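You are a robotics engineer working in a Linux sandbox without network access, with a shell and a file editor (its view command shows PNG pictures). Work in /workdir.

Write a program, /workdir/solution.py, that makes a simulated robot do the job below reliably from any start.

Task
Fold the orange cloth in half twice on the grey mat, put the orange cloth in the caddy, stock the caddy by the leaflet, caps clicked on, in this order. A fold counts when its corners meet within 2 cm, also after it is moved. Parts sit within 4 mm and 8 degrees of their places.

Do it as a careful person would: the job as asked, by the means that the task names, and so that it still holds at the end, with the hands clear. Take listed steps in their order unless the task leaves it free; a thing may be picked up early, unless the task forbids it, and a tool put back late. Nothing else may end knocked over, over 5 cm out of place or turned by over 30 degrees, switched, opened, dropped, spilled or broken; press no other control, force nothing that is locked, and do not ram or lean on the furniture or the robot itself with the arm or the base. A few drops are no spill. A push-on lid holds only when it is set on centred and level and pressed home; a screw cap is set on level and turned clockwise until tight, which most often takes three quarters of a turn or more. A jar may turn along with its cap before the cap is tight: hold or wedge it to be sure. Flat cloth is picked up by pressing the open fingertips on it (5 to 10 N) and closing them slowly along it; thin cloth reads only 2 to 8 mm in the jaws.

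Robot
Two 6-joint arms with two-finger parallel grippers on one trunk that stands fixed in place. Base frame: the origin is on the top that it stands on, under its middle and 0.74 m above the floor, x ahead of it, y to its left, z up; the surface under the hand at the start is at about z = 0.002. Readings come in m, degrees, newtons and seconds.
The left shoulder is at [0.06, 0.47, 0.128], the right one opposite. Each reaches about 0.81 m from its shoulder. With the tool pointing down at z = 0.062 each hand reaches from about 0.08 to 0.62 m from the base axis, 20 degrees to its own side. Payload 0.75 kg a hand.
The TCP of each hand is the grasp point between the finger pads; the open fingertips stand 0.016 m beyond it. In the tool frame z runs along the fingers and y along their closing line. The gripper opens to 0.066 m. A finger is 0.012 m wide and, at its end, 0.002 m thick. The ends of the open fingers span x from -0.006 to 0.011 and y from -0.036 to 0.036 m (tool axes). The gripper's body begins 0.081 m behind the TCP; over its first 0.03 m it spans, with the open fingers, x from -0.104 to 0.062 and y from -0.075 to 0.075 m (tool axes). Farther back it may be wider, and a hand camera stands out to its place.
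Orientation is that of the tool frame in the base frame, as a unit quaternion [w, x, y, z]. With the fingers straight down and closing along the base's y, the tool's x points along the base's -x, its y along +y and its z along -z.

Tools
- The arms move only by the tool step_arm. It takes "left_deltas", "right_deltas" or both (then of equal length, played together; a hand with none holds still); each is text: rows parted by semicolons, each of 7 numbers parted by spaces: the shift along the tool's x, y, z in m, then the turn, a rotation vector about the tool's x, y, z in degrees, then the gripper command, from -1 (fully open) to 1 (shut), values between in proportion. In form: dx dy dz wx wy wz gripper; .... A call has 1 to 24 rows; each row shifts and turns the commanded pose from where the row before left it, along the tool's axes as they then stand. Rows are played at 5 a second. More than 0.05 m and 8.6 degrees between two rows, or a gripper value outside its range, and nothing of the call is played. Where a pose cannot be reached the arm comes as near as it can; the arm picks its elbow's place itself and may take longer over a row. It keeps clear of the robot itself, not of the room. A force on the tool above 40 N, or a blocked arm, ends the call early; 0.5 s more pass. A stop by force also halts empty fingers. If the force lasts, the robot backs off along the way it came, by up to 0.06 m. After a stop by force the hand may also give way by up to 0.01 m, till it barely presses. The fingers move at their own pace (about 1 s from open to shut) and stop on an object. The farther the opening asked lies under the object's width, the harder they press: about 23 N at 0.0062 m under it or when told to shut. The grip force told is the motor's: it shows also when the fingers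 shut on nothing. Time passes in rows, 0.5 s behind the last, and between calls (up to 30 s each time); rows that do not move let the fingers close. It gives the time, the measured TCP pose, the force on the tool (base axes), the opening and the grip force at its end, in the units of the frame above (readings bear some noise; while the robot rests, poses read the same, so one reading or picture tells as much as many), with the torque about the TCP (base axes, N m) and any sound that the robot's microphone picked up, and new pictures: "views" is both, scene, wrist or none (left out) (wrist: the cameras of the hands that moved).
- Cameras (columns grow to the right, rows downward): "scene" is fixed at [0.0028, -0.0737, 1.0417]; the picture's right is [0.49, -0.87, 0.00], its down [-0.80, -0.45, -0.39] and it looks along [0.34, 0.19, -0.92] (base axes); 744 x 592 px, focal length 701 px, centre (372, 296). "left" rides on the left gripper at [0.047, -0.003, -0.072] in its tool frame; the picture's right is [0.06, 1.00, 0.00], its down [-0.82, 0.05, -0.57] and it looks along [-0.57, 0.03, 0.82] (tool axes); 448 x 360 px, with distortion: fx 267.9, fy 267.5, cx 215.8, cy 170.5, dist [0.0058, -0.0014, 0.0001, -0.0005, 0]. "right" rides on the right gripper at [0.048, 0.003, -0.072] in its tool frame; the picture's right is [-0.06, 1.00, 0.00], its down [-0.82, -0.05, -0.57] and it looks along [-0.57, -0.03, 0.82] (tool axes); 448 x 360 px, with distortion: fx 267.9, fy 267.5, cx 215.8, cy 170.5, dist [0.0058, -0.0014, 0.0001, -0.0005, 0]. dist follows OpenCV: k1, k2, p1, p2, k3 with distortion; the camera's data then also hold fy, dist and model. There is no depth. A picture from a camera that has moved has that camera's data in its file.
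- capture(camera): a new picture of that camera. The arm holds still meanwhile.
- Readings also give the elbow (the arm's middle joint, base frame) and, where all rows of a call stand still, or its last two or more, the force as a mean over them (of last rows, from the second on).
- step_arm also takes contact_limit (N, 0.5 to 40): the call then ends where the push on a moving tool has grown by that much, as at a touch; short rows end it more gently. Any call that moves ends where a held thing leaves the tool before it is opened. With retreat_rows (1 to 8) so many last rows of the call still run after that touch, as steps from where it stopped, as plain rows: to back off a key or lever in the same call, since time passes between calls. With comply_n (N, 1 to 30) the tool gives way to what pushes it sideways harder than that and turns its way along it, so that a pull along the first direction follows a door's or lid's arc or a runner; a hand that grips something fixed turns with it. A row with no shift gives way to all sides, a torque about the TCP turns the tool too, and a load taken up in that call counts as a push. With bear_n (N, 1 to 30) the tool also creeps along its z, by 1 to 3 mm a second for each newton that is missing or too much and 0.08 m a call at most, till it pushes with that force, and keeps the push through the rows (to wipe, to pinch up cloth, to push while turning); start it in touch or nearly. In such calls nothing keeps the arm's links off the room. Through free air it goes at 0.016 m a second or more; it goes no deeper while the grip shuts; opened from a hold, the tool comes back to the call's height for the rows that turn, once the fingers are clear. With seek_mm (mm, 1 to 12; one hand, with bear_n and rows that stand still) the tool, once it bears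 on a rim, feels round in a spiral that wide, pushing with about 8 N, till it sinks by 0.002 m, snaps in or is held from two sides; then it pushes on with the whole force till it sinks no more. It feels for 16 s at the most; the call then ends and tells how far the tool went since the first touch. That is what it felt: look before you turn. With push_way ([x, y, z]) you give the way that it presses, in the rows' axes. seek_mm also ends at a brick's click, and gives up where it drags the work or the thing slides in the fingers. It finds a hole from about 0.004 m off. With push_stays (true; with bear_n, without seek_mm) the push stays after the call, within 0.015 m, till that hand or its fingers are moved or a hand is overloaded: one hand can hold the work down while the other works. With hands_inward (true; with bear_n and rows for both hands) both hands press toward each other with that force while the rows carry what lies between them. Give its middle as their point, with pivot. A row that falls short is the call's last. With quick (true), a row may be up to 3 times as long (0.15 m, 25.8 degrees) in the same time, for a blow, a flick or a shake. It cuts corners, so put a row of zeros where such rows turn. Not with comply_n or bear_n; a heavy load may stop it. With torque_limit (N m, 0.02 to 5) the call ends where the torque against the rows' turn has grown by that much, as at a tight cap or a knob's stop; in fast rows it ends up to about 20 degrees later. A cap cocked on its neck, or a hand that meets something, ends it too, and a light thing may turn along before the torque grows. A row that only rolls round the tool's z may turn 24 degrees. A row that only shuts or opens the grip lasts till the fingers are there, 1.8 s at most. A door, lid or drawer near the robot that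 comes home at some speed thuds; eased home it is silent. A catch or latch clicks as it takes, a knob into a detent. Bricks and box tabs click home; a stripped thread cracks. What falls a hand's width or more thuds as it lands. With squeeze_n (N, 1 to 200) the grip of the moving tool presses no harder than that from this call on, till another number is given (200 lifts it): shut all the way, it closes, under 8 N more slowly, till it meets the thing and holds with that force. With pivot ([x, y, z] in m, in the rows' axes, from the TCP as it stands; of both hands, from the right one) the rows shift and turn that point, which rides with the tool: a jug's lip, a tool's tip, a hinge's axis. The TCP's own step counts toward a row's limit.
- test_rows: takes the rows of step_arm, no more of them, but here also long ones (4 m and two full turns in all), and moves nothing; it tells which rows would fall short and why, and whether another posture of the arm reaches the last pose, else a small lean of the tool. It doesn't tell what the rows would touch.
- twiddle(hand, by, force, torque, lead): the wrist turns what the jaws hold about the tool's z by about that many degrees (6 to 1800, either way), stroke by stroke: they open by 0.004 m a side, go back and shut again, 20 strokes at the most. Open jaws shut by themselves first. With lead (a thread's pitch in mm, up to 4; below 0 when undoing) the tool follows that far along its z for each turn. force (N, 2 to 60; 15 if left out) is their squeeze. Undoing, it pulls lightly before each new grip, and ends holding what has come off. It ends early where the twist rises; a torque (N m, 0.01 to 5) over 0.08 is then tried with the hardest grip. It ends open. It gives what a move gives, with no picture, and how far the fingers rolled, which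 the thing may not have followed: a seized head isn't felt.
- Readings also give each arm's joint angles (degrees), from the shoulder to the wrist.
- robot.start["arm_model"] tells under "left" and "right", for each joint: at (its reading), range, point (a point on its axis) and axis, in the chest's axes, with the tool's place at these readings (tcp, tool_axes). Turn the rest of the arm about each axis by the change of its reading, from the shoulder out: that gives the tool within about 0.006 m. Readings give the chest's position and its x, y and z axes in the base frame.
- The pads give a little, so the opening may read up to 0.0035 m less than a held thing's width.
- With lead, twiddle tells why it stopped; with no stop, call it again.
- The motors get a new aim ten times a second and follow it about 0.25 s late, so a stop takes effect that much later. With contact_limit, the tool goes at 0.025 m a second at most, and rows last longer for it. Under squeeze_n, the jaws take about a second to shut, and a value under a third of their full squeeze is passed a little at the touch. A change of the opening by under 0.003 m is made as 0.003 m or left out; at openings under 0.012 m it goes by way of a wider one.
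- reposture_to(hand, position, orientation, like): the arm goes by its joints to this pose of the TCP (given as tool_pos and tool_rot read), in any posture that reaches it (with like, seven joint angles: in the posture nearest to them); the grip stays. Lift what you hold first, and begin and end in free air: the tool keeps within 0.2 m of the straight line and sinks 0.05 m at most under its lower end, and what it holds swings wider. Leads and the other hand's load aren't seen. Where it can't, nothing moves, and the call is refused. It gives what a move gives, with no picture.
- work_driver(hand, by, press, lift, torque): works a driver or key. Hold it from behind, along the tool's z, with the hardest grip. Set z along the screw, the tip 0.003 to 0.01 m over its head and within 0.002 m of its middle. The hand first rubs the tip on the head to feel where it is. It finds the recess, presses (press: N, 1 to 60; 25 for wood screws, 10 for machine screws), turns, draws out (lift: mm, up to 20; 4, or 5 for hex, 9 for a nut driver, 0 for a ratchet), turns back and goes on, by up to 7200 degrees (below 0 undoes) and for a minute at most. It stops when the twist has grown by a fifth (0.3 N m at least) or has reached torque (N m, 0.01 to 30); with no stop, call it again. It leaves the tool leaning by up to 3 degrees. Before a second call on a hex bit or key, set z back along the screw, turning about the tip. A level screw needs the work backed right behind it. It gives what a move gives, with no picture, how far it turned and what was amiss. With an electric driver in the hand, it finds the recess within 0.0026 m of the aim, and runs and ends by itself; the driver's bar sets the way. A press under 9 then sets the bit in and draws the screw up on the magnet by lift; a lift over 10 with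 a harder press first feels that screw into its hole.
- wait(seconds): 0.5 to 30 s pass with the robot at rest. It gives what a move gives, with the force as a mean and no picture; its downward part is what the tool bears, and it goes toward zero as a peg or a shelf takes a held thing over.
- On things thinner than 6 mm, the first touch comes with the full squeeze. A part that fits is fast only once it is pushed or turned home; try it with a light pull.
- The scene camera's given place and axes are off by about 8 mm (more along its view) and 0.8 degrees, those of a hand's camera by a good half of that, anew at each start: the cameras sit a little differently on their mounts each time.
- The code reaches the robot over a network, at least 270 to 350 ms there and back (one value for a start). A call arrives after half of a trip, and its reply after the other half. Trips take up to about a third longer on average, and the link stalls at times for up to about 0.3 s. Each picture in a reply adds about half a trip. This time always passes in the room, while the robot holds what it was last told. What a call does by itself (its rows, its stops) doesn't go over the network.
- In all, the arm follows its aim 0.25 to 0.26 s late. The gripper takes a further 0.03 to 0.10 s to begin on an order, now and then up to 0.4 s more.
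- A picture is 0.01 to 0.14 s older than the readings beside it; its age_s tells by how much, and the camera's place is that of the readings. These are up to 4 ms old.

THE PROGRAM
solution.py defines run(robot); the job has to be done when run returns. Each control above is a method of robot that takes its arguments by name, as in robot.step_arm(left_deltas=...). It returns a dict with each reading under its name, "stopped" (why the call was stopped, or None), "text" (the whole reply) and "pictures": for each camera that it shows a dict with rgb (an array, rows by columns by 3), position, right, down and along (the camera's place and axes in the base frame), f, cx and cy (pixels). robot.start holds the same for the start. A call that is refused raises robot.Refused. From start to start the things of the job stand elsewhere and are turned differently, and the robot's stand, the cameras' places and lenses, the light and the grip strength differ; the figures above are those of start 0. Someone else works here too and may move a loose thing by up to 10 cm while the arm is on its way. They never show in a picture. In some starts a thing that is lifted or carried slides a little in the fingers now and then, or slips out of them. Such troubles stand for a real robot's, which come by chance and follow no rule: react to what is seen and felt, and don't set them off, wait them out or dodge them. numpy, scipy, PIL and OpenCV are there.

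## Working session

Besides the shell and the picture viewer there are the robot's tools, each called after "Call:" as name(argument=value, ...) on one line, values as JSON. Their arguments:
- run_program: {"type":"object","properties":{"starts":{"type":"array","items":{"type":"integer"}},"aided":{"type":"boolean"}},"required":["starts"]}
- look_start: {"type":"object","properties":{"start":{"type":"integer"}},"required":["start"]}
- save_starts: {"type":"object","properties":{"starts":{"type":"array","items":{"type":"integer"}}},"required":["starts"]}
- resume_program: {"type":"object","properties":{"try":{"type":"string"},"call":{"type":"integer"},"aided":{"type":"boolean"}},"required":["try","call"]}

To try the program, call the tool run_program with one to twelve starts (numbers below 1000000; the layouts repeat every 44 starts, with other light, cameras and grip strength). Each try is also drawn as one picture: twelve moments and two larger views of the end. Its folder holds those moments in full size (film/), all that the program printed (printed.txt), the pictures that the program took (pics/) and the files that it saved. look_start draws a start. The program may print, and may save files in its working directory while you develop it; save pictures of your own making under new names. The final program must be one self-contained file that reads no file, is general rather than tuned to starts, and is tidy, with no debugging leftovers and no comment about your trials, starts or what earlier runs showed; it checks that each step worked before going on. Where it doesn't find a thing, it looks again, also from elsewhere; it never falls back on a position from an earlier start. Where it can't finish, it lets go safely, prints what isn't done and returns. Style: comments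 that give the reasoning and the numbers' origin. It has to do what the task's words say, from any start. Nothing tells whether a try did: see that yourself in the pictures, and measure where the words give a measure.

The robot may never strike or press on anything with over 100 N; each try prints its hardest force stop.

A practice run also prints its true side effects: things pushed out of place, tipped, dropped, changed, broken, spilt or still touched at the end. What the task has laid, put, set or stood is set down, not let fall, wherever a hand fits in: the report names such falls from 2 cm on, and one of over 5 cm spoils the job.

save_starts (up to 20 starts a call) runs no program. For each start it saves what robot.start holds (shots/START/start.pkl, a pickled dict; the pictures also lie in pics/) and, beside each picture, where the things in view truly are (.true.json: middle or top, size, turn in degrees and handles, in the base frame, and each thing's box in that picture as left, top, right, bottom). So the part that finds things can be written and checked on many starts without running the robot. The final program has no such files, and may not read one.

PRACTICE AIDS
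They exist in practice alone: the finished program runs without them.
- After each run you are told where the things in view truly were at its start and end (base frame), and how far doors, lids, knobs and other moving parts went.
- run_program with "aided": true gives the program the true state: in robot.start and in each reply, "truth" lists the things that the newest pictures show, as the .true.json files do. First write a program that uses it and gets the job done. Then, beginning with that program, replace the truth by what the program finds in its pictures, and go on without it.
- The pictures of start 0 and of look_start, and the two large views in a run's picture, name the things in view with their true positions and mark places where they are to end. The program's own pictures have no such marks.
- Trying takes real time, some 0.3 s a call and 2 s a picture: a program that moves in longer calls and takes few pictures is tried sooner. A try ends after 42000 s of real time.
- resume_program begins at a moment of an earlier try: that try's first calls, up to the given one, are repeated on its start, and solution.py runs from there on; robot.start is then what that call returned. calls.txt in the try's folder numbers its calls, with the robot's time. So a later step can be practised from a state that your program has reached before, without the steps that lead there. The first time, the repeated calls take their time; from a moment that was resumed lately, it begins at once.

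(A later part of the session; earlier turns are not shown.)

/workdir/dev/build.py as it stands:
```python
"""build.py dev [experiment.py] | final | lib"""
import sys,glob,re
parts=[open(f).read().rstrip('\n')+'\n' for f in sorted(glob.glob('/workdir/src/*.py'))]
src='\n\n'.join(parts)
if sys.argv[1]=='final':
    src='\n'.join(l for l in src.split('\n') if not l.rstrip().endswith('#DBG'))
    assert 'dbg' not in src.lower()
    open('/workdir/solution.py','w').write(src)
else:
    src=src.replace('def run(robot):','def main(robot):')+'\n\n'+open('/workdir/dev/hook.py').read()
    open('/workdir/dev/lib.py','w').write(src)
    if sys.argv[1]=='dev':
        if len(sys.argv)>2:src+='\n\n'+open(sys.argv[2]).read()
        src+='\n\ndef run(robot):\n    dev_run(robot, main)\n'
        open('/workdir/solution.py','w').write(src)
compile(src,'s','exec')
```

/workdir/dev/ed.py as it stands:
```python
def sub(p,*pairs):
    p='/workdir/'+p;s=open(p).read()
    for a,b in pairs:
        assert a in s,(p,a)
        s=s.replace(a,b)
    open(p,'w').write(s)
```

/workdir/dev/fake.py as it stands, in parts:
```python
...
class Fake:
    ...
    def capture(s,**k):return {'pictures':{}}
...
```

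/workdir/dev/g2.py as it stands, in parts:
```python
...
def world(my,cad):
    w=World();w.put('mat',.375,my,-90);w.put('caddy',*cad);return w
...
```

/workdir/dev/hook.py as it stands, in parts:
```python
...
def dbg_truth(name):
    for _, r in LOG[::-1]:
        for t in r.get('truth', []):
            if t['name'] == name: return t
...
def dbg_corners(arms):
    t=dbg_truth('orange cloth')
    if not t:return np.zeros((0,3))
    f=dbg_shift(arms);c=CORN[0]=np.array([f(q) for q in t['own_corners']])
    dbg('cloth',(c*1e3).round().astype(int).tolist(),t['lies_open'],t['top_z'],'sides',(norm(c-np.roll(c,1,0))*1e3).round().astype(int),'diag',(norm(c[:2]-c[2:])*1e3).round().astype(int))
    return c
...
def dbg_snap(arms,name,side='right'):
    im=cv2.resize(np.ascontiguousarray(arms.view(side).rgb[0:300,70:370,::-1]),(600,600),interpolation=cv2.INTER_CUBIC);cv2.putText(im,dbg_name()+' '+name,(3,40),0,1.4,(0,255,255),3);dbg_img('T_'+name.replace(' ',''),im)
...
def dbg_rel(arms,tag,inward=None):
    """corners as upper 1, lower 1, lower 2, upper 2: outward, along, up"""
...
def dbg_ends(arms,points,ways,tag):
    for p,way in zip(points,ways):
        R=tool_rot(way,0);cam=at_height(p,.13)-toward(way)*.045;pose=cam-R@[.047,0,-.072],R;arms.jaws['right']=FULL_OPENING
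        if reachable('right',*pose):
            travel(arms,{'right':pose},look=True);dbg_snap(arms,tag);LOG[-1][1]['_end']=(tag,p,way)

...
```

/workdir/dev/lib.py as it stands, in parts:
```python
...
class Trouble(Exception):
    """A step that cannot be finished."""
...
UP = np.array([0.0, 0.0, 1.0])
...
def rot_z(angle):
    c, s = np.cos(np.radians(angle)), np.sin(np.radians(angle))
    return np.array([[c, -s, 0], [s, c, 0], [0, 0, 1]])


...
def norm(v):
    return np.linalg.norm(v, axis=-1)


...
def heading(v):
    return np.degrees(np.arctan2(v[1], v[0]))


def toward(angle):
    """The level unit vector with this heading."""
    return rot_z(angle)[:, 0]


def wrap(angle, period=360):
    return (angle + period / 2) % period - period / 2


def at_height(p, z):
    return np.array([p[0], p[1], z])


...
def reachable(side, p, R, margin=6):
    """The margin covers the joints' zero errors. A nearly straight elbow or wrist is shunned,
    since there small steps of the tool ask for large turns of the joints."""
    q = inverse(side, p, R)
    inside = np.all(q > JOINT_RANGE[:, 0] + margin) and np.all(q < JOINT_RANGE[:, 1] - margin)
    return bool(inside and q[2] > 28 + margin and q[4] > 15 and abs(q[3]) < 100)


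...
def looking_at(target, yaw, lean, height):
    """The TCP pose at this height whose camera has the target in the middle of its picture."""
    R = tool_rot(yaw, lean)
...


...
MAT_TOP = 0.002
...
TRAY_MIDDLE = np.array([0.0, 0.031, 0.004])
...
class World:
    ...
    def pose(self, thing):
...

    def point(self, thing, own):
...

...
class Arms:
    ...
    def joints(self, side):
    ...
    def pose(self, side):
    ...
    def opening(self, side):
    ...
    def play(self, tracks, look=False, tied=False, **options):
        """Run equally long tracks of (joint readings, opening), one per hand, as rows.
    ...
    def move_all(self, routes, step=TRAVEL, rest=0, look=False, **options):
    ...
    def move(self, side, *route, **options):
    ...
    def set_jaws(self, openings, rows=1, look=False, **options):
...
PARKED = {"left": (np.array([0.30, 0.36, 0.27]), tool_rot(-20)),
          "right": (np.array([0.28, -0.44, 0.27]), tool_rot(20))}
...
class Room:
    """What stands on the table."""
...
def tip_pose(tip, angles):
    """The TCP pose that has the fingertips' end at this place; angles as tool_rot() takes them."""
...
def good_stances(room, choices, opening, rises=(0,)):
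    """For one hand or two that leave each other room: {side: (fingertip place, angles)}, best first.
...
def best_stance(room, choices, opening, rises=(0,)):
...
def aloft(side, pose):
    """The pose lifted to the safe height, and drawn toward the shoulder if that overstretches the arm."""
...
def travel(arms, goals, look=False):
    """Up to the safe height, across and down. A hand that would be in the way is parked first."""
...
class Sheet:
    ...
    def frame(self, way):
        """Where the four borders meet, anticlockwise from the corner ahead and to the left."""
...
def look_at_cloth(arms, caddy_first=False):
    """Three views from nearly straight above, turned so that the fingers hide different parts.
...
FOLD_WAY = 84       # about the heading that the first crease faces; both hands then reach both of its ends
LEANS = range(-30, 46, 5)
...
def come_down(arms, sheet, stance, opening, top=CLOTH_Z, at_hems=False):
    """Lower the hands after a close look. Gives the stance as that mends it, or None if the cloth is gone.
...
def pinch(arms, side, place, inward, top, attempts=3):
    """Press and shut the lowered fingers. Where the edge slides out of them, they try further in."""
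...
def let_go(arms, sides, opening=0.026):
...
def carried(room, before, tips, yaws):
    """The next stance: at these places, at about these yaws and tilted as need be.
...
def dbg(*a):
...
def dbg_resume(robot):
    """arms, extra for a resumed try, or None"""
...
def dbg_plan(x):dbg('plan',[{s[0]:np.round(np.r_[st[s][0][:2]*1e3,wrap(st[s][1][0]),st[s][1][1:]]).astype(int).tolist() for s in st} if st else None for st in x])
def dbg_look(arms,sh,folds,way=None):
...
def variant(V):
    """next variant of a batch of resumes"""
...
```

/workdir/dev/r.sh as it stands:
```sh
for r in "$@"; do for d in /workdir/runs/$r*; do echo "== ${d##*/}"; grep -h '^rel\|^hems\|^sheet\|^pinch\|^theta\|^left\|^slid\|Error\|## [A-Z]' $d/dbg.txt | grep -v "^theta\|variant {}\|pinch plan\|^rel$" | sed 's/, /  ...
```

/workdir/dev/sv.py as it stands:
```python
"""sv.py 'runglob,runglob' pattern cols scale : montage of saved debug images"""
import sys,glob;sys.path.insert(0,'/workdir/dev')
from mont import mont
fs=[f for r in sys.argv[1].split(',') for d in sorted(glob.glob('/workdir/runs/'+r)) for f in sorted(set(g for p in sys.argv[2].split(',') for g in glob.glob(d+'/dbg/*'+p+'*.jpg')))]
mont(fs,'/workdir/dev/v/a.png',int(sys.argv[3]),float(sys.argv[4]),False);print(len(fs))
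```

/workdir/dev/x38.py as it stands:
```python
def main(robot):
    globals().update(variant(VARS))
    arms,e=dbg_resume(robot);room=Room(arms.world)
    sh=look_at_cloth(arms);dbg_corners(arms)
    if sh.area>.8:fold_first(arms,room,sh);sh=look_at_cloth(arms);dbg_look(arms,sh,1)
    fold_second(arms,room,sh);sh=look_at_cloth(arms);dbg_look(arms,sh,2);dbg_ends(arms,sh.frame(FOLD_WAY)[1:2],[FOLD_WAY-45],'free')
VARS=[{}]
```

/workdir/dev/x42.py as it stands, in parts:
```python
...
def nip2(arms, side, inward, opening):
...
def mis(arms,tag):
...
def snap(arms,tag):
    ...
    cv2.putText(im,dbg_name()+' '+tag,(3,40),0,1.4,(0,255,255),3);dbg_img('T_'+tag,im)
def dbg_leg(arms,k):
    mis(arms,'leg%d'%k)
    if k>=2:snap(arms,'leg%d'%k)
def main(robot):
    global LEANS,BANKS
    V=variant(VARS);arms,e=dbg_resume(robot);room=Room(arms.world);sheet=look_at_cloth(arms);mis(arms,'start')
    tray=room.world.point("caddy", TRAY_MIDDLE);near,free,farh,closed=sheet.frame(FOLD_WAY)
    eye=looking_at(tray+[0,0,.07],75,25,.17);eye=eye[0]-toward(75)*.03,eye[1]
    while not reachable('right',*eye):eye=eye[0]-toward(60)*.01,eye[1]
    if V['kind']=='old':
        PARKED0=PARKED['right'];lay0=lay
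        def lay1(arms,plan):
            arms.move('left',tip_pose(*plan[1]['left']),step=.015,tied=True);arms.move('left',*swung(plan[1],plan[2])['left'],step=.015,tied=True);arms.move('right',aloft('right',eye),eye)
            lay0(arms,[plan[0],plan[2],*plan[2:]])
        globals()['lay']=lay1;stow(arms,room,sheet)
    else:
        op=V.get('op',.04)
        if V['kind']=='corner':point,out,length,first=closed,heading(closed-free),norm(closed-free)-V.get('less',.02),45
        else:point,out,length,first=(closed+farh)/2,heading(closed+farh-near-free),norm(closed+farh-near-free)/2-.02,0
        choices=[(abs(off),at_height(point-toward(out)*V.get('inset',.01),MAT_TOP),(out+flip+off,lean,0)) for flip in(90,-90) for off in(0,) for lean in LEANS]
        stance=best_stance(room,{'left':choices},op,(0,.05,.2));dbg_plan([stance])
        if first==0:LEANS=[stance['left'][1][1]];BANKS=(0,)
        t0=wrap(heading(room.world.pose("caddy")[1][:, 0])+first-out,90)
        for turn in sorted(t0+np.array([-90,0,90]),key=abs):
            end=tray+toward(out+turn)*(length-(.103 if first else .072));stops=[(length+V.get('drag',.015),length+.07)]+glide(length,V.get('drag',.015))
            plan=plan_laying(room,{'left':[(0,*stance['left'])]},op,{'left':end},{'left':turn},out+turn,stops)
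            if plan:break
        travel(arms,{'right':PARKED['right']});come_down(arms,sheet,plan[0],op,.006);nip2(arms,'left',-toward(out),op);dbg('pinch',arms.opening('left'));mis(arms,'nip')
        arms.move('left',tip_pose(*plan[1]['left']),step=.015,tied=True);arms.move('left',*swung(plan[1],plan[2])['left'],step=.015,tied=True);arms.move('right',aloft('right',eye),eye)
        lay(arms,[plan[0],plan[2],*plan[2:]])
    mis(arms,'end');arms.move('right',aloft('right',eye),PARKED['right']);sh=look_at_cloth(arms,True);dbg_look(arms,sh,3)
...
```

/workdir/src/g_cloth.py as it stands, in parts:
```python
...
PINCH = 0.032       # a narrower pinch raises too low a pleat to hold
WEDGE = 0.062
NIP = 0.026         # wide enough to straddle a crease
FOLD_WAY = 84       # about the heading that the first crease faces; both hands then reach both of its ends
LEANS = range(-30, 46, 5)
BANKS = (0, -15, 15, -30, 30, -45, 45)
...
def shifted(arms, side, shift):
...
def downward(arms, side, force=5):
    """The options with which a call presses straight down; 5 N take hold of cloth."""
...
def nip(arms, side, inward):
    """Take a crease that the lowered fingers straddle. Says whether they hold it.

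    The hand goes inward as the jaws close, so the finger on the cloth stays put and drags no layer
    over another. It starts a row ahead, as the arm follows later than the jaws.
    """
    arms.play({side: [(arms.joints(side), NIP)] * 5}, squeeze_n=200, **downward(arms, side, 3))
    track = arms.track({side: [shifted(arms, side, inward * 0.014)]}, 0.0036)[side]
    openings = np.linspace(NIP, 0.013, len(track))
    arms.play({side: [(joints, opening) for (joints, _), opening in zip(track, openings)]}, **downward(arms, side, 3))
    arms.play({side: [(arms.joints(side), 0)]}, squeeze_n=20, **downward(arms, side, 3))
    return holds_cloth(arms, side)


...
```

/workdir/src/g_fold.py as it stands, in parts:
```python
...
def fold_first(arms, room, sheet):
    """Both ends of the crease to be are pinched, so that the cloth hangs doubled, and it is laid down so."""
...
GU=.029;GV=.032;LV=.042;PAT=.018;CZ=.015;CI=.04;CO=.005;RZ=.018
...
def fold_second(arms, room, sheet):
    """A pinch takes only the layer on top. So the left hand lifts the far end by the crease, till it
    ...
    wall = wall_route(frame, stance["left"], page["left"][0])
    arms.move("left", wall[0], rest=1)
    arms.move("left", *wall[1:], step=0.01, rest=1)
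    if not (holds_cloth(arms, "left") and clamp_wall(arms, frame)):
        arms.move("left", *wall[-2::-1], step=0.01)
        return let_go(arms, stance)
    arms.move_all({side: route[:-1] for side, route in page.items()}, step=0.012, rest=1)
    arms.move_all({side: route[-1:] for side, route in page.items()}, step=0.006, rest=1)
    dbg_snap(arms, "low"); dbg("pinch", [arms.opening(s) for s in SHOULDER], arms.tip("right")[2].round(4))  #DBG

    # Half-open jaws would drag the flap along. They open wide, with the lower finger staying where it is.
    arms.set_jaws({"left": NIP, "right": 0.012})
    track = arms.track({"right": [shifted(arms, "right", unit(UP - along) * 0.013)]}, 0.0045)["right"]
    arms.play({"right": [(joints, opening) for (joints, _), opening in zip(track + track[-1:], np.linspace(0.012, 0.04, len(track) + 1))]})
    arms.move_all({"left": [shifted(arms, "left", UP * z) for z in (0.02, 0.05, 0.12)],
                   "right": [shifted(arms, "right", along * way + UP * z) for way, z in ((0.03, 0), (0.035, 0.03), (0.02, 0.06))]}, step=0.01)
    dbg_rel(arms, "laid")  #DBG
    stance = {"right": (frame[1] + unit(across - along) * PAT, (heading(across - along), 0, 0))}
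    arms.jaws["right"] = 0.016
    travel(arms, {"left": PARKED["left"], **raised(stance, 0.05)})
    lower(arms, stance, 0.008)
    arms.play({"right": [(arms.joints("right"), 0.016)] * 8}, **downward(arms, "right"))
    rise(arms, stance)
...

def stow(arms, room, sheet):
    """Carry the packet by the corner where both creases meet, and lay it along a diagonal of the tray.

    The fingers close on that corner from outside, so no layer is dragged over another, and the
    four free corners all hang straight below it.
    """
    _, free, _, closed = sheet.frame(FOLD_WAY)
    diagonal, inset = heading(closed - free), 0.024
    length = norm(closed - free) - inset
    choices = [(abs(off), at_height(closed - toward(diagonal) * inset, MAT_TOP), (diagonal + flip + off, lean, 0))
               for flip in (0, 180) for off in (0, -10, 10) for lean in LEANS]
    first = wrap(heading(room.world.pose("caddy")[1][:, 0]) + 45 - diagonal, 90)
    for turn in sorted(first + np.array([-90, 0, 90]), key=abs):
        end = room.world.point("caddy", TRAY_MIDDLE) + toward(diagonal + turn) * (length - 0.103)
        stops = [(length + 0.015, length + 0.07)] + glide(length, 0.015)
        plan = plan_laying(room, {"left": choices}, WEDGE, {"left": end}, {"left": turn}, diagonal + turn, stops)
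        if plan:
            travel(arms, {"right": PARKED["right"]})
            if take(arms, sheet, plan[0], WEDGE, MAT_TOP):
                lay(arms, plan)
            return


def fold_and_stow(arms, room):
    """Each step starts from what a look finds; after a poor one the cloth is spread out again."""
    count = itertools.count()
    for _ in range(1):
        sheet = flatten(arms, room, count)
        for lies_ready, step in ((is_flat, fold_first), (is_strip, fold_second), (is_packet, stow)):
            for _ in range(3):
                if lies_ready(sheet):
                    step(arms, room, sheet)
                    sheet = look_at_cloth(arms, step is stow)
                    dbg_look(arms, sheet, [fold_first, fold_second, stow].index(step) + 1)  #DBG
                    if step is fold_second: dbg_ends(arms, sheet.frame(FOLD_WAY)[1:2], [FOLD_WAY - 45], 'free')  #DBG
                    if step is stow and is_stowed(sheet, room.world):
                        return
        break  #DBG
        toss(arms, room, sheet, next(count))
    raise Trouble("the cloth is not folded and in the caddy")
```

Call:
resume_program(try="106_start9", call=184, aided=true)

```text
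start 9: the program ran to its end; ended at 635 s after 40 calls; force stops 0; side effects: none; picture: runs/109_start9/film.png
truly, at the start (base frame, m): orange cloth middle [0.41, -0.216, 0.02], its own corners [[0.303, -0.185, 0.003], [0.367, -0.243, 0.003], [0.485, -0.309, 0.005], [0.464, -0.093, 0.004]], 38% lying open; grey mat top [0.375, -0.145, 0.002], turned -90.0 degrees; caddy top [0.446, 0.2, 0.004], turned -90.0 degrees; white spray bottle middle [0.407, 0.355, 0.048], turned -136.0 degrees; red air blower middle [0.173, 0.272, 0.059], turned 99.0 degrees; yellow swab tube middle [0.353, 0.356, 0.039], turned -154.0 degrees; green putty pot middle [0.201, 0.131, 0.022], turned -79.0 degrees; blue bottle cap middle [0.465, 0.422, 0.015], turned 58.0 degrees; black tube cap middle [0.233, 0.351, 0.009], turned -37.0 degrees; green pot lid middle [0.399, 0.429, 0.008], turned 110.0 degrees; teal cleaning caddy middle [0.415, 0.2, 0.017], turned -90.0 degrees; leaflet middle [0.65, 0.283, 0.133], turned -90.0 degrees
truly, at the end (base frame, m): orange cloth middle [0.429, 0.182, 0.019], its own corners [[0.401, 0.105, 0.005], [0.387, 0.171, 0.007], [0.363, 0.148, 0.005], [0.368, 0.115, 0.005]], 21% lying open; caddy top [0.446, 0.2, 0.004], turned -90.0 degrees; white spray bottle middle [0.407, 0.355, 0.048], turned -136.0 degrees; red air blower middle [0.173, 0.272, 0.059], turned 99.0 degrees; yellow swab tube middle [0.353, 0.356, 0.039], turned -154.0 degrees; green putty pot middle [0.201, 0.131, 0.022], turned -79.0 degrees; blue bottle cap middle [0.465, 0.422, 0.015], turned 58.0 degrees; black tube cap middle [0.233, 0.351, 0.009], turned -37.0 degrees; green pot lid middle [0.399, 0.429, 0.008], turned 110.0 degrees; leaflet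 middle [0.65, 0.283, 0.133], turned -90.0 degrees; teal cleaning caddy middle [0.415, 0.2, 0.017], turned -90.0 degrees; red data lead middle [0.233, -0.453, 0.002]; yellow data lead middle [0.33, -0.453, 0.002]; red data plug middle [0.257, -0.545, 0.004], turned 90.0 degrees; yellow data plug middle [0.306, -0.545, 0.004], turned 90.0 degrees; red data plug middle [0.209, -0.545, 0.004], turned 90.0 degrees
```

```bash
cd /workdir; bash dev/r.sh 107 108 109; python dev/sv.py '107*,108*,109*' T_leg,S_tray 6 .38
```

```text
== 107_start9
pinch variant {'kind': 'old'} | start 11 [[3 -3 14] [1 -1 3] [-1 4 6] [-2 -1 8]]
pinch left 0.0027 | leg1 38 [[-11 -7 111] [23 -8 93] [-1 13 102] [-12 1 104]]
leg2 39 [[-11 -7 111] [24 -8 93] [-1 13 102] [-12 1 104]]
## GAP 2
leg3 38 [[-11 -7 61] [23 -7 43] [-1 13 52] [-12 1 54]]
leg4 46 [[-10 -7 26] [17 -19 14] [9 26 21] [-17 -1 24]]
leg5 45 [[-2 6 29] [18 -20 6] [-8 6 6] [-9 9 29]]
leg6 43 [[-5 5 20] [21 -19 7] [-5 5 6] [-12 8 18]]
end 42 [[-4 6 20] [20 -19 8] [-4 5 6] [-11 9 18]]
sheet tray 0.261 [162 163 126 130] [3 30 4 1] MIS 42 
== 108_start9
pinch variant {'kind': 'corner'} | start 11 [[3 -3 14] [1 -1 3] [-1 4 6] [-2 -1 8]]
pinch 0.0031 | nip 11 [[2 -3 14] [1 -1 3] [-1 4 6] [-2 -1 8]]
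## GAP 2
## GAP 2
leg1 40 [[-10 -4 75] [16 -13 67] [11 3 62] [-15 13 63]]
## GAP 2
leg2 39 [[-11 -4 75] [15 -13 67] [10 3 62] [-15 13 63]]
## GAP -13
leg3 42 [[-10 -5 37] [14 -16 32] [13 8 25] [-17 12 25]]
## GAP -13
leg4 56 [[-18 2 15] [12 -19 37] [21 -3 18] [-14 19 5]]
leg5 59 [[-8 -5 27] [34 16 12] [-2 -13 6] [-24 3 12]]
leg6 58 [[-8 -5 20] [33 16 9] [-2 -16 6] [-24 4 9]]
end 59 [[-8 -4 28] [34 16 10] [-2 -12 5] [-24 2 13]]
sheet tray 0.275 [140 165 151 131] [2 13 11 3] MIS 59 
== 109_start9
pinch variant {'kind': 'edge'} | start 11 [[3 -3 14] [1 -1 3] [-1 4 6] [-2 -1 8]]
pinch 0.0041 | nip 18 [[8 -7 16] [-1 1 3] [-2 5 6] [-4 1 8]]
leg1 39 [[11 -12 68] [3 10 37] [-4 9 38] [-9 -8 40]]
leg2 39 [[12 -12 68] [3 10 37] [-5 10 39] [-10 -8 40]]
leg3 43 [[2 -27 35] [10 16 34] [-1 16 35] [-11 -6 25]]
leg4 55 [[-13 -33 29] [14 15 32] [5 18 35] [-7 1 27]]
leg5 70 [[24 -36 5] [1 31 8] [-12 14 5] [-13 -10 5]]
leg6 70 [[23 -32 5] [8 37 10] [-17 12 5] [-12 -16 5]]
end 67 [[21 -30 5] [7 36 7] [-17 13 5] [-12 -20 5]]
sheet tray 0.201 [117 136 108 131] [3 9 20 3] MIS 67 
18
```

View /workdir/dev/v/a.png

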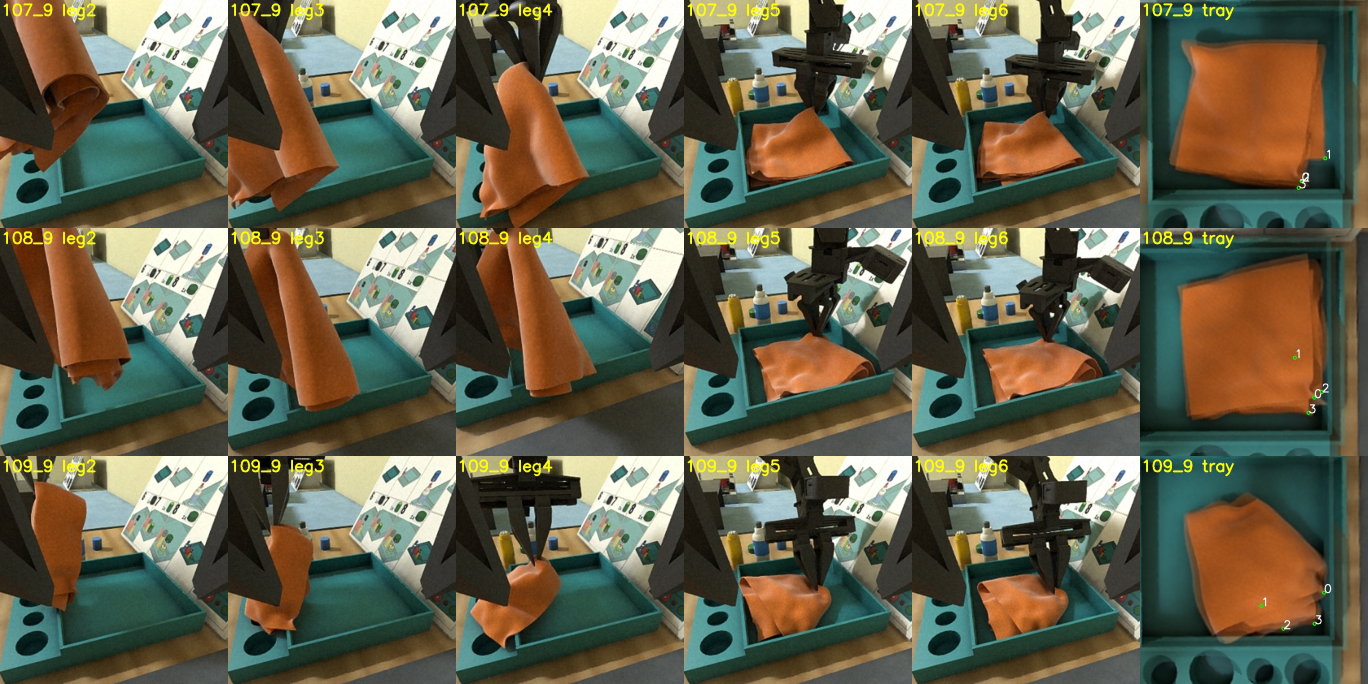

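```bash
cd /workdir; python - <<'E'
s=open('dev/x42.py').read()
s=s[:s.index('def dbg_leg')]+'''def main(robot):
    V=variant(VARS);arms,e=dbg_resume(robot);room=Room(arms.world);sheet=look_at_cloth(arms);mis(arms,'start')
    tray=room.world.point("caddy", TRAY_MIDDLE);near,free,farh,closed=sheet.frame(FOLD_WAY)
    eye=looking_at(tray+[-.03,-.06,.03],85,20,.17);eye=eye[0]-toward(85)*.06,eye[1]
    while not reachable('right',*eye):eye=eye[0]-toward(60)*.01,eye[1]
    out=heading(closed-free);wedge=V['kind']=='wedge';op=V.get('op',.062 if wedge else .04);inset=V.get('inset',.024 if wedge else .01)
    choices=[(0,at_height(closed-toward(out)*inset,MAT_TOP),(out+flip,lean,0)) for flip in((0,180) if wedge else(90,-90)) for lean in LEANS]
    stance=best_stance(room,{'left':choices},op,(0,.05));dbg_plan([stance])
    way=out+wrap(heading(room.world.pose("caddy")[1][:, 0])+45-out,90);H=V.get('H',.06);d=toward(way)
    travel(arms,{'right':PARKED['right']});come_down(arms,sheet,stance,op,MAT_TOP if wedge else .006)
    if wedge:pinch(arms,'left',stance['left'],out+180,MAT_TOP)
    else:nip2(arms,'left',-toward(out),op)
    dbg('pinch',arms.opening('left'));mis(arms,'nip')
    tip=arms.tip('left');yaw=stance['left'][1][0];plan=[stance]
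    stops=[(tip-toward(out)*.008,H),(tray-d*.13,H),(tray-d*.06,H),(tray+d*0,H-.005),(tray+d*.05,.04),(tray+d*.088,.016)]
    for k,(p,z) in enumerate(stops):
        plan.append(carried(room,plan[-1],{'left':at_height(p,z)},{'left':yaw+(way-out if k else 0)}))
    dbg_plan(plan)
    for k,st in enumerate(plan[1:]):
        arms.move('left',tip_pose(*st['left']),step=.01);mis(arms,'leg%d'%k)
        if k==2:arms.move('right',aloft('right',eye),eye)
        if k>=2:snap(arms,'leg%d'%k)
    let_go(arms,stance);snap(arms,'legend')
    mis(arms,'end');arms.move('right',aloft('right',eye),PARKED['right']);sh=look_at_cloth(arms,True);dbg_look(arms,sh,3)
VARS=[{'kind':'wedge'},{'kind':'corner'}]
'''
open('dev/x43.py','w').write(s)
E
rm -f dev/count; python dev/build.py dev dev/x43.py
```

```text
(no output)
```

Call:
resume_program(try="106_start9", call=184, aided=true)

```text
start 9: the program ran to its end; ended at 623 s after 36 calls; force stops 0; side effects: none; picture: runs/110_start9/film.png
truly, at the start (base frame, m): orange cloth middle [0.41, -0.216, 0.02], its own corners [[0.303, -0.185, 0.003], [0.367, -0.243, 0.003], [0.485, -0.309, 0.005], [0.464, -0.093, 0.004]], 38% lying open; grey mat top [0.375, -0.145, 0.002], turned -90.0 degrees; caddy top [0.446, 0.2, 0.004], turned -90.0 degrees; white spray bottle middle [0.407, 0.355, 0.048], turned -136.0 degrees; red air blower middle [0.173, 0.272, 0.059], turned 99.0 degrees; yellow swab tube middle [0.353, 0.356, 0.039], turned -154.0 degrees; green putty pot middle [0.201, 0.131, 0.022], turned -79.0 degrees; blue bottle cap middle [0.465, 0.422, 0.015], turned 58.0 degrees; black tube cap middle [0.233, 0.351, 0.009], turned -37.0 degrees; green pot lid middle [0.399, 0.429, 0.008], turned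 110.0 degrees; teal cleaning caddy middle [0.415, 0.2, 0.017], turned -90.0 degrees; leaflet middle [0.65, 0.283, 0.133], turned -90.0 degrees
truly, at the end (base frame, m): orange cloth middle [0.453, 0.199, 0.015], its own corners [[0.386, 0.141, 0.015], [0.382, 0.147, 0.005], [0.381, 0.15, 0.007], [0.377, 0.148, 0.009]], 20% lying open; caddy top [0.446, 0.2, 0.004], turned -90.0 degrees; white spray bottle middle [0.407, 0.355, 0.048], turned -136.0 degrees; red air blower middle [0.173, 0.272, 0.059], turned 99.0 degrees; yellow swab tube middle [0.353, 0.356, 0.039], turned -154.0 degrees; green putty pot middle [0.201, 0.131, 0.022], turned -79.0 degrees; blue bottle cap middle [0.465, 0.422, 0.015], turned 58.0 degrees; black tube cap middle [0.233, 0.351, 0.009], turned -37.0 degrees; green pot lid middle [0.399, 0.429, 0.008], turned 110.0 degrees; leaflet middle [0.65, 0.283, 0.133], turned -90.0 degrees; teal cleaning caddy middle [0.415, 0.2, 0.017], turned -90.0 degrees; red data lead middle [0.233, -0.453, 0.002]; yellow data lead middle [0.33, -0.453, 0.002]; red data plug middle [0.257, -0.545, 0.004], turned 90.0 degrees; yellow data plug middle [0.306, -0.545, 0.004], turned 90.0 degrees; red data plug middle [0.209, -0.545, 0.004], turned 90.0 degrees
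```

Call:
resume_program(try="106_start9", call=184, aided=true)

```text
start 9: the program ran to its end; ended at 625 s after 37 calls; force stops 0; side effects: none; picture: runs/111_start9/film.png
truly, at the start (base frame, m): orange cloth middle [0.41, -0.216, 0.02], its own corners [[0.303, -0.185, 0.003], [0.367, -0.243, 0.003], [0.485, -0.309, 0.005], [0.464, -0.093, 0.004]], 38% lying open; grey mat top [0.375, -0.145, 0.002], turned -90.0 degrees; caddy top [0.446, 0.2, 0.004], turned -90.0 degrees; white spray bottle middle [0.407, 0.355, 0.048], turned -136.0 degrees; red air blower middle [0.173, 0.272, 0.059], turned 99.0 degrees; yellow swab tube middle [0.353, 0.356, 0.039], turned -154.0 degrees; green putty pot middle [0.201, 0.131, 0.022], turned -79.0 degrees; blue bottle cap middle [0.465, 0.422, 0.015], turned 58.0 degrees; black tube cap middle [0.233, 0.351, 0.009], turned -37.0 degrees; green pot lid middle [0.399, 0.429, 0.008], turned 110.0 degrees; teal cleaning caddy middle [0.415, 0.2, 0.017], turned -90.0 degrees; leaflet middle [0.65, 0.283, 0.133], turned -90.0 degrees
truly, at the end (base frame, m): orange cloth middle [0.458, 0.211, 0.009], its own corners [[0.39, 0.149, 0.018], [0.39, 0.151, 0.006], [0.388, 0.154, 0.009], [0.383, 0.152, 0.012]], 26% lying open; caddy top [0.446, 0.2, 0.004], turned -90.0 degrees; white spray bottle middle [0.407, 0.355, 0.048], turned -136.0 degrees; red air blower middle [0.173, 0.272, 0.059], turned 99.0 degrees; yellow swab tube middle [0.353, 0.356, 0.039], turned -154.0 degrees; green putty pot middle [0.201, 0.131, 0.022], turned -79.0 degrees; blue bottle cap middle [0.465, 0.422, 0.015], turned 58.0 degrees; black tube cap middle [0.233, 0.351, 0.009], turned -37.0 degrees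; green pot lid middle [0.399, 0.429, 0.008], turned 110.0 degrees; leaflet middle [0.65, 0.283, 0.133], turned -90.0 degrees; teal cleaning caddy middle [0.415, 0.2, 0.017], turned -90.0 degrees; red data lead middle [0.233, -0.453, 0.002]; yellow data lead middle [0.33, -0.453, 0.002]; red data plug middle [0.257, -0.545, 0.004], turned 90.0 degrees; yellow data plug middle [0.306, -0.545, 0.004], turned 90.0 degrees; red data plug middle [0.209, -0.545, 0.004], turned 90.0 degrees
```

```bash
cd /workdir; bash dev/r.sh 110 111; python dev/sv.py '110*,111*' T_leg,S_tray 6 .38
```

```text
== 110_start9
pinch variant {'kind': 'wedge'} | start 11 [[3 -3 14] [1 -1 3] [-1 4 6] [-2 -1 8]]
pinch left 0.0031 | pinch 0.0031 | nip 12 [[3 -2 15] [1 -1 3] [-1 3 6] [-3 1 8]]
leg0 8 [[2 -2 11] [1 -1 3] [0 3 6] [-3 1 8]]
leg1 8 [[4 -2 9] [1 -1 3] [-1 3 5] [-3 0 7]]
leg2 10 [[5 -3 8] [0 1 3] [-2 4 4] [-3 -1 5]]
leg3 17 [[3 -5 32] [2 3 16] [0 3 23] [-4 1 25]]
leg4 12 [[4 -4 16] [0 0 5] [-1 3 8] [-5 1 10]]
leg5 13 [[5 -6 15] [1 1 5] [-1 4 8] [-5 2 9]]
end 13 [[5 -6 15] [1 1 5] [-1 4 7] [-5 2 9]]
sheet tray 0.193 [74 144 138 146] [1 5 2 3] MIS 13 
== 111_start9
pinch variant {'kind': 'corner'} | start 11 [[3 -3 14] [1 -1 3] [-1 4 6] [-2 -1 8]]
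pinch 0.0054 | nip 11 [[3 -3 14] [1 -1 3] [-1 4 6] [-2 -1 8]]
leg0 12 [[3 -2 15] [1 -2 3] [-1 3 6] [-3 -1 8]]
leg1 12 [[3 -2 15] [1 -1 3] [-1 3 6] [-3 0 8]]
leg2 10 [[2 -5 8] [2 1 3] [-1 5 4] [-3 0 4]]
leg3 17 [[1 -2 44] [3 -2 27] [0 3 32] [-4 1 35]]
leg4 12 [[1 -3 18] [2 -1 6] [0 3 9] [-5 0 13]]
leg5 13 [[2 -3 19] [2 -1 6] [0 3 9] [-4 1 13]]
end 12 [[2 -3 18] [2 -1 6] [0 3 9] [-5 1 12]]
sheet tray 0.256 [138 143 140 140] [6 2 3 7] MIS 12 
12
```

View /workdir/dev/v/a.png

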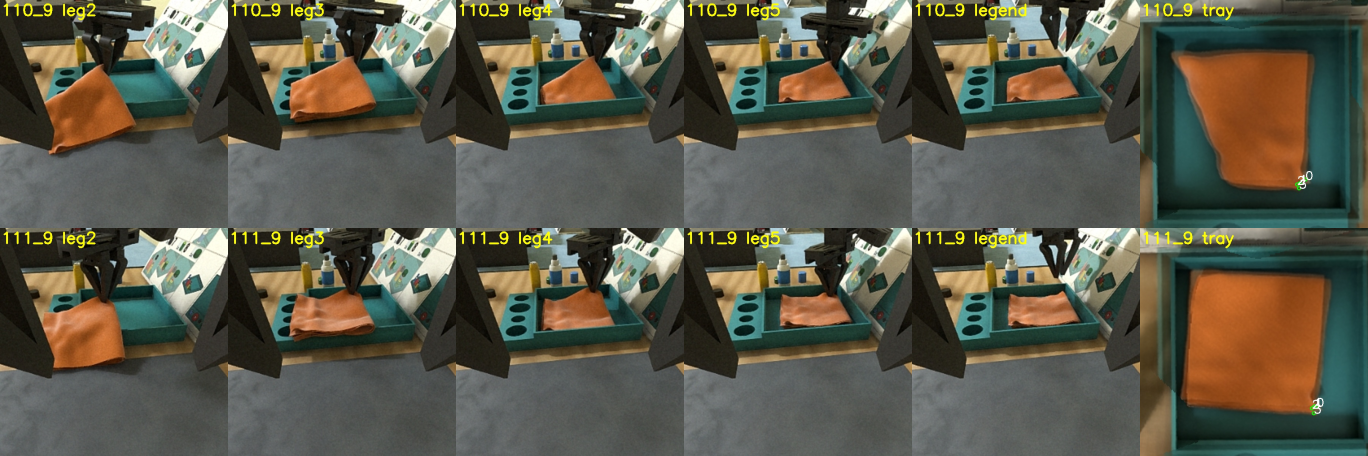

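```bash
cd /workdir; python - <<'E'
import sys;sys.path.insert(0,'dev')
from ed import sub
s=open('src/g_fold.py').read()
a=s.index('def stow(');b=s.index('def fold_and_stow(')
s=s[:a]+'''SH_=.065;SO=.032


def stow(arms, room, sheet):
    """Draw the packet over the tray's wall by the corner where both creases meet.

    Hung up it would curl into a cone, in which the layers part; trailing low they keep together.
    It meets the wall corner first, so that its sides ride up, and swings in line inside the tray.
    """
    _, free, _, closed = sheet.frame(FOLD_WAY)
    trail, tray = heading(closed - free), room.world.point("caddy", TRAY_MIDDLE)
    inward = 90 + wrap(heading(room.world.pose("caddy")[1][:, 0]), 90)
    choices = [(0, at_height(closed - toward(trail) * 0.01, MAT_TOP), (trail + flip, lean, 0)) for flip in (90, -90) for lean in LEANS]
    stops = [at_height(closed - toward(trail) * 0.03, SH_)]
    stops += [at_height(tray + rot_z(inward) @ [ahead, left, 0], z) for ahead, left, z in (
        (-0.15, SO + 0.008, SH_), (-0.07, SO + 0.004, SH_), (0, SO, SH_ - 0.005), (0.034, -0.014, 0.045), (0.059, -0.056, 0.016))]
    for stance in good_stances(room, {"left": choices}, WIDE_NIP, (0, 0.05)):
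        plan, lag = [stance], trail
        for before, tip in zip([stops[0], *stops], stops):
            # The wrist follows the packet, which swings in like a trailer on a bar of 0.12.
            step = at_height(tip - before, 0)
            lag += wrap(heading(step) - lag) * (1 - np.exp(-norm(step) / 0.12))
            plan.append(plan[-1] and carried(room, plan[-1], {"left": tip}, {"left": stance["left"][1][0] + lag - trail}))
        dbg_plan(plan)  #DBG
        if plan[-1]:
            break
    else:
        raise Trouble("there is no way to draw the cloth into the caddy")
    travel(arms, {"right": PARKED["right"]})
    if come_down(arms, sheet, stance, WIDE_NIP, 0.006):
        if nip(arms, "left", -toward(trail)):
            dbg("pinch", arms.opening("left"))  #DBG
            for place in plan[1:]:
                arms.move("left", tip_pose(*place["left"]), step=0.01)
                dbg_trail(arms)  #DBG
        let_go(arms, stance)


'''+s[b:]
s=s.replace('''    arms.set_jaws({"left": NIP, "right": 0.012})
''','''    arms.set_jaws({"left": NIP, "right": 0.012})
    dbg_more(arms, "o12")  #DBG
''').replace('''    arms.move_all({"left": [shifted(arms, "left", UP * z) for z in (0.02, 0.05, 0.12)],''','''    dbg_more(arms, "o40")  #DBG
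    arms.move_all({"left": [shifted(arms, "left", UP * z) for z in (0.02, 0.05, 0.12)],''').replace('''    dbg_snap(arms, "low"); dbg("pinch"''','''    dbg_rel(arms, "low"); dbg_snap(arms, "low"); dbg("pinch"''')
open('src/g_fold.py','w').write(s)
sub('src/g_cloth.py',('''    arms.play({side: [(arms.joints(side), NIP)] * 5}, squeeze_n=200, **downward(arms, side, 3))
    track = arms.track({side: [shifted(arms, side, inward * 0.014)]}, 0.0036)[side]
    openings = np.linspace(NIP, 0.013, len(track))''','''    wide = arms.jaws[side]
    arms.play({side: [(arms.joints(side), wide)] * 5}, squeeze_n=200, **downward(arms, side, 3))
    track = arms.track({side: [shifted(arms, side, inward * (wide / 2 + 0.001))]}, 0.0036)[side]
    openings = np.linspace(wide, 0.013, len(track))'''),("WEDGE = 0.062\n",""),("NIP = 0.026         # wide enough to straddle a crease\n","NIP = 0.026         # wide enough to straddle a crease\nWIDE_NIP = 0.04     # and the corner of a packet\n"))
open('dev/hook.py','a').write('''
MORE=[0]
def dbg_more(arms,tag):
    if MORE[0]:dbg_rel(arms,tag);dbg_snap(arms,tag)
def dbg_trail(arms):
    if not MORE[0]:return
    arms.robot.capture(camera='scene');c=np.array(dbg_truth('orange cloth')['own_corners']);dbg('pinch trail',int(heading(arms.tip('left')-c.mean(0))),int(1e3*norm(c[:,None]-c).max()))
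''')
open('dev/x38.py','w').write('''def main(robot):
    globals().update(variant(VARS));MORE[0]=1
    arms,e=dbg_resume(robot);room=Room(arms.world)
    sh=look_at_cloth(arms);dbg_corners(arms)
    if sh.area>.8:fold_first(arms,room,sh);sh=look_at_cloth(arms);dbg_look(arms,sh,1)
    if sh.area>.4:fold_second(arms,room,sh);sh=look_at_cloth(arms);dbg_look(arms,sh,2);dbg_ends(arms,sh.frame(FOLD_WAY)[1:2],[FOLD_WAY-45],'free')
    stow(arms,room,sh);sh=look_at_cloth(arms,True);dbg_look(arms,sh,3)
VARS=[dict(CI=.032,CZ=.012,GU=.022,GV=.028,RZ=.016)]
''')
E
rm -f dev/count; python dev/build.py dev dev/x38.py
```

```text
(no output)
```

Call:
resume_program(try="106_start10", call=104, aided=true)

```text
start 10: the program ran to its end; ended at 489 s after 73 calls; force stops 0; side effects: none; picture: runs/112_start10/film.png
truly, at the start (base frame, m): orange cloth middle [0.404, -0.106, 0.019], its own corners [[0.293, -0.09, 0.003], [0.357, -0.139, 0.003], [0.496, -0.185, 0.005], [0.439, 0.023, 0.004]], 40% lying open; grey mat top [0.375, -0.145, 0.002], turned -90.0 degrees; caddy top [0.446, 0.2, 0.004], turned -90.0 degrees; white spray bottle middle [0.247, 0.122, 0.048], turned -156.0 degrees; red air blower middle [0.387, 0.364, 0.059], turned 163.0 degrees; yellow swab tube middle [0.295, 0.338, 0.039], turned 134.0 degrees; green putty pot middle [0.183, 0.157, 0.022], turned 73.0 degrees; blue bottle cap middle [0.509, 0.375, 0.015], turned 149.0 degrees; black tube cap middle [0.501, 0.456, 0.009], turned 145.0 degrees; green pot lid middle [0.12, 0.289, 0.008], turned -73.0 degrees; teal cleaning caddy middle [0.415, 0.2, 0.017], turned -90.0 degrees; leaflet middle [0.644, 0.285, 0.133], turned -90.0 degrees
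truly, at the end (base frame, m): orange cloth middle [0.457, 0.189, 0.008], its own corners [[0.412, 0.108, 0.007], [0.385, 0.121, 0.005], [0.397, 0.123, 0.011], [0.412, 0.109, 0.005]], 28% lying open; grey mat top [0.375, -0.145, 0.002], turned -90.0 degrees; caddy top [0.446, 0.2, 0.004], turned -90.0 degrees; white spray bottle middle [0.24, 0.121, 0.048], turned -155.0 degrees; red air blower middle [0.387, 0.364, 0.059], turned 163.0 degrees; yellow swab tube middle [0.295, 0.338, 0.039], turned 134.0 degrees; green putty pot middle [0.183, 0.157, 0.022], turned 73.0 degrees; blue bottle cap middle [0.509, 0.375, 0.015], turned 149.0 degrees; black tube cap middle [0.501, 0.456, 0.009], turned 145.0 degrees; green pot lid middle [0.12, 0.289, 0.008], turned -73.0 degrees; leaflet middle [0.644, 0.285, 0.133], turned -90.0 degrees; teal cleaning caddy middle [0.415, 0.2, 0.017], turned -90.0 degrees; red data lead middle [0.233, -0.453, 0.002]; yellow data lead middle [0.33, -0.453, 0.002]; red data plug middle [0.257, -0.545, 0.004], turned 90.0 degrees; yellow data plug middle [0.306, -0.545, 0.004], turned 90.0 degrees
```

Call:
resume_program(try="106_start3", call=78, aided=true)

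```text
start 3: the program ran to its end; ended at 423 s after 77 calls; force stops 0; side effects: none; picture: runs/113_start3/film.png
truly, at the start (base frame, m): orange cloth middle [0.403, -0.126, 0.019], its own corners [[0.294, -0.099, 0.003], [0.356, -0.157, 0.003], [0.468, -0.224, 0.005], [0.468, -0.012, 0.004]], 37% lying open; grey mat top [0.375, -0.145, 0.002], turned -90.0 degrees; caddy top [0.446, 0.2, 0.004], turned -90.0 degrees; white spray bottle middle [0.4, 0.433, 0.048], turned 146.0 degrees; red air blower middle [0.142, 0.165, 0.059], turned -32.0 degrees; yellow swab tube middle [0.227, 0.153, 0.039], turned -153.0 degrees; green putty pot middle [0.025, 0.302, 0.022], turned -145.0 degrees; blue bottle cap middle [0.314, 0.337, 0.015], turned 52.0 degrees; black tube cap middle [0.206, 0.402, 0.009], turned -45.0 degrees; green pot lid middle [0.246, 0.295, 0.008], turned -62.0 degrees; teal cleaning caddy middle [0.415, 0.2, 0.017], turned -90.0 degrees; leaflet middle [0.644, 0.285, 0.133], turned -90.0 degrees
truly, at the end (base frame, m): orange cloth middle [0.465, 0.202, 0.009], its own corners [[0.421, 0.124, 0.007], [0.406, 0.137, 0.012], [0.409, 0.127, 0.014], [0.42, 0.127, 0.005]], 27% lying open; grey mat top [0.375, -0.145, 0.002], turned -90.0 degrees; caddy top [0.446, 0.2, 0.004], turned -90.0 degrees; white spray bottle middle [0.4, 0.433, 0.048], turned 146.0 degrees; red air blower middle [0.142, 0.165, 0.059], turned -32.0 degrees; yellow swab tube middle [0.227, 0.153, 0.039], turned -153.0 degrees; green putty pot middle [0.025, 0.302, 0.022], turned -145.0 degrees; blue bottle cap middle [0.314, 0.337, 0.015], turned 52.0 degrees; black tube cap middle [0.206, 0.402, 0.009], turned -45.0 degrees; green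 pot lid middle [0.246, 0.295, 0.008], turned -62.0 degrees; leaflet middle [0.644, 0.285, 0.133], turned -90.0 degrees; teal cleaning caddy middle [0.415, 0.2, 0.017], turned -90.0 degrees; red data lead middle [0.233, -0.453, 0.002]; yellow data lead middle [0.33, -0.453, 0.002]; red data plug middle [0.257, -0.545, 0.004], turned 90.0 degrees; yellow data plug middle [0.306, -0.545, 0.004], turned 90.0 degrees
```

Call:
resume_program(try="106_start14", call=107, aided=true)

```text
start 14: the program ran to its end; ended at 485 s after 71 calls; force stops 0; side effects: none; picture: runs/114_start14/film.png
truly, at the start (base frame, m): orange cloth middle [0.43, -0.206, 0.019], its own corners [[0.321, -0.177, 0.003], [0.379, -0.245, 0.003], [0.508, -0.305, 0.003], [0.496, -0.087, 0.004]], 39% lying open; grey mat top [0.375, -0.145, 0.002], turned -90.0 degrees; caddy top [0.391, 0.095, 0.006], turned 175.0 degrees; white spray bottle middle [0.225, 0.374, 0.048], turned 158.0 degrees; red air blower middle [0.207, 0.256, 0.059], turned -168.0 degrees; yellow swab tube middle [0.145, 0.233, 0.039], turned -52.0 degrees; green putty pot middle [0.122, 0.07, 0.022], turned -161.0 degrees; blue bottle cap middle [0.506, 0.376, 0.015], turned -136.0 degrees; black tube cap middle [0.437, 0.395, 0.009], turned -132.0 degrees; green pot lid middle [0.277, 0.302, 0.008], turned -104.0 degrees; teal cleaning caddy middle [0.394, 0.126, 0.018], turned 175.0 degrees; leaflet middle [0.644, 0.285, 0.133], turned -90.0 degrees
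truly, at the end (base frame, m): orange cloth middle [0.391, 0.093, 0.011], its own corners [[0.341, 0.024, 0.01], [0.323, 0.029, 0.012], [0.324, 0.028, 0.014], [0.34, 0.024, 0.008]], 28% lying open; grey mat top [0.375, -0.145, 0.002], turned -90.0 degrees; caddy top [0.391, 0.095, 0.006], turned 175.0 degrees; white spray bottle middle [0.225, 0.374, 0.048], turned 158.0 degrees; red air blower middle [0.207, 0.256, 0.059], turned -168.0 degrees; yellow swab tube middle [0.145, 0.233, 0.039], turned -52.0 degrees; green putty pot middle [0.122, 0.07, 0.022], turned -161.0 degrees; blue bottle cap middle [0.506, 0.376, 0.015], turned -136.0 degrees; black tube cap middle [0.437, 0.395, 0.009], turned -132.0 degrees; green pot lid middle [0.277, 0.302, 0.008], turned -104.0 degrees; teal cleaning caddy middle [0.394, 0.126, 0.018], turned 175.0 degrees; red data lead middle [0.233, -0.453, 0.002]; yellow data lead middle [0.33, -0.453, 0.002]; red data plug middle [0.257, -0.545, 0.004], turned 90.0 degrees; yellow data plug middle [0.306, -0.545, 0.004], turned 90.0 degrees; red data plug middle [0.209, -0.545, 0.004], turned 90.0 degrees
```

```bash
cd /workdir; bash dev/r.sh 112 113 114 | sed 's/pinch trail/t/g'; python dev/sv.py '112*,113*,114*' T_down,T_low,T_o,T_free,S_tray 6 .38
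```

```text
== 112_start10
pinch variant {'CI': 0.032 'CZ': 0.012 'GU': 0.022 'GV': 0.028 'RZ': 0.016} | start [[7 133 14] [-3 140 7] [3 -140 3] [6 -142 4]]
down [[7 131 15] [-4 137 15] [3 -140 3] [6 -141 4]]
pinch 0.0022 0.0024 | shut [[7 130 16] [6 130 8] [4 -139 3] [12 -135 4]]
low [[0 -124 29] [4 -119 26] [4 -139 3] [11 -135 4]]
pinch [0.0024 0.0024] 0.0178 | o12 [[3 -134 29] [3 -126 25] [4 -139 3] [10 -136 4]]
o40 [[2 -138 32] [2 -131 26] [4 -139 3] [10 -136 4]]
laid [[1 -155 3] [2 -143 10] [4 -139 3] [10 -136 4]]
patted [[1 -156 3] [3 -144 9] [4 -139 3] [10 -136 4]]
sheet packet 0.291 [152 147 148 150] [3 11 6 3] MIS 21 
pinch 0.0022 | t 43 21 | t 35 22 | t 67 22 | t 77 28 | t 64 29 | t 53 30 | sheet tray 0.277 [157 155 137 141] [3 20 2 5] MIS 30 
== 113_start3
pinch variant {'CI': 0.032 'CZ': 0.012 'GU': 0.022 'GV': 0.028 'RZ': 0.016} | start [[-2 127 5] [-3 137 6] [3 -137 3] [7 -143 9]]
down [[-4 127 9] [-5 137 12] [3 -137 3] [6 -142 9]]
pinch 0.0022 0.0025 | shut [[-2 122 12] [3 131 12] [3 -137 3] [13 -134 10]]
low [[-7 -118 20] [2 -119 26] [4 -138 3] [12 -135 5]]
pinch [0.0022 0.0025] 0.0165 | o12 [[-6 -124 25] [3 -124 29] [4 -138 3] [12 -135 7]]
o40 [[-5 -128 26] [3 -127 28] [4 -138 3] [12 -135 7]]
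laid [[-3 -140 13] [5 -135 14] [4 -138 3] [12 -135 6]]
patted [[-3 -141 12] [7 -137 12] [4 -138 3] [12 -135 5]]
sheet packet 0.279 [151 137 146 151] [3 11 7 3] MIS 17 
pinch 0.0034 | t 44 19 | t 40 18 | t 73 18 | t 82 19 | t 69 19 | t 53 20 | sheet tray 0.263 [145 145 138 144] [3 13 3 7] MIS 20 
== 114_start14
pinch variant {'CI': 0.032 'CZ': 0.012 'GU': 0.022 'GV': 0.028 'RZ': 0.016} | start [[4 138 3] [-2 138 4] [2 -138 3] [3 -140 5]]
down [[5 132 24] [2 130 23] [-2 -137 4] [-1 -135 5]]
pinch 0.0022 0.0024 | shut [[3 134 22] [1 132 20] [0 -134 3] [1 -132 5]]
low [[-5 -125 33] [-5 -122 32] [0 -134 3] [1 -132 4]]
pinch [0.0022 0.0024] 0.0173 | o12 [[-2 -128 32] [-3 -126 32] [0 -134 3] [1 -132 5]]
o40 [[1 -129 28] [-1 -128 27] [0 -134 3] [1 -132 4]]
laid [[4 -138 11] [3 -135 11] [0 -134 3] [1 -132 4]]
patted [[4 -139 10] [4 -136 11] [0 -134 3] [1 -132 4]]
sheet packet 0.272 [148 123 147 166] [11 3 3 5] MIS 9 
pinch 0.0019 | t 47 10 | t 46 10 | t 66 10 | t 72 10 | t 51 19 | t 43 18 | sheet tray 0.269 [148 132 144 155] [9 6 2 8] MIS 18 
18
```

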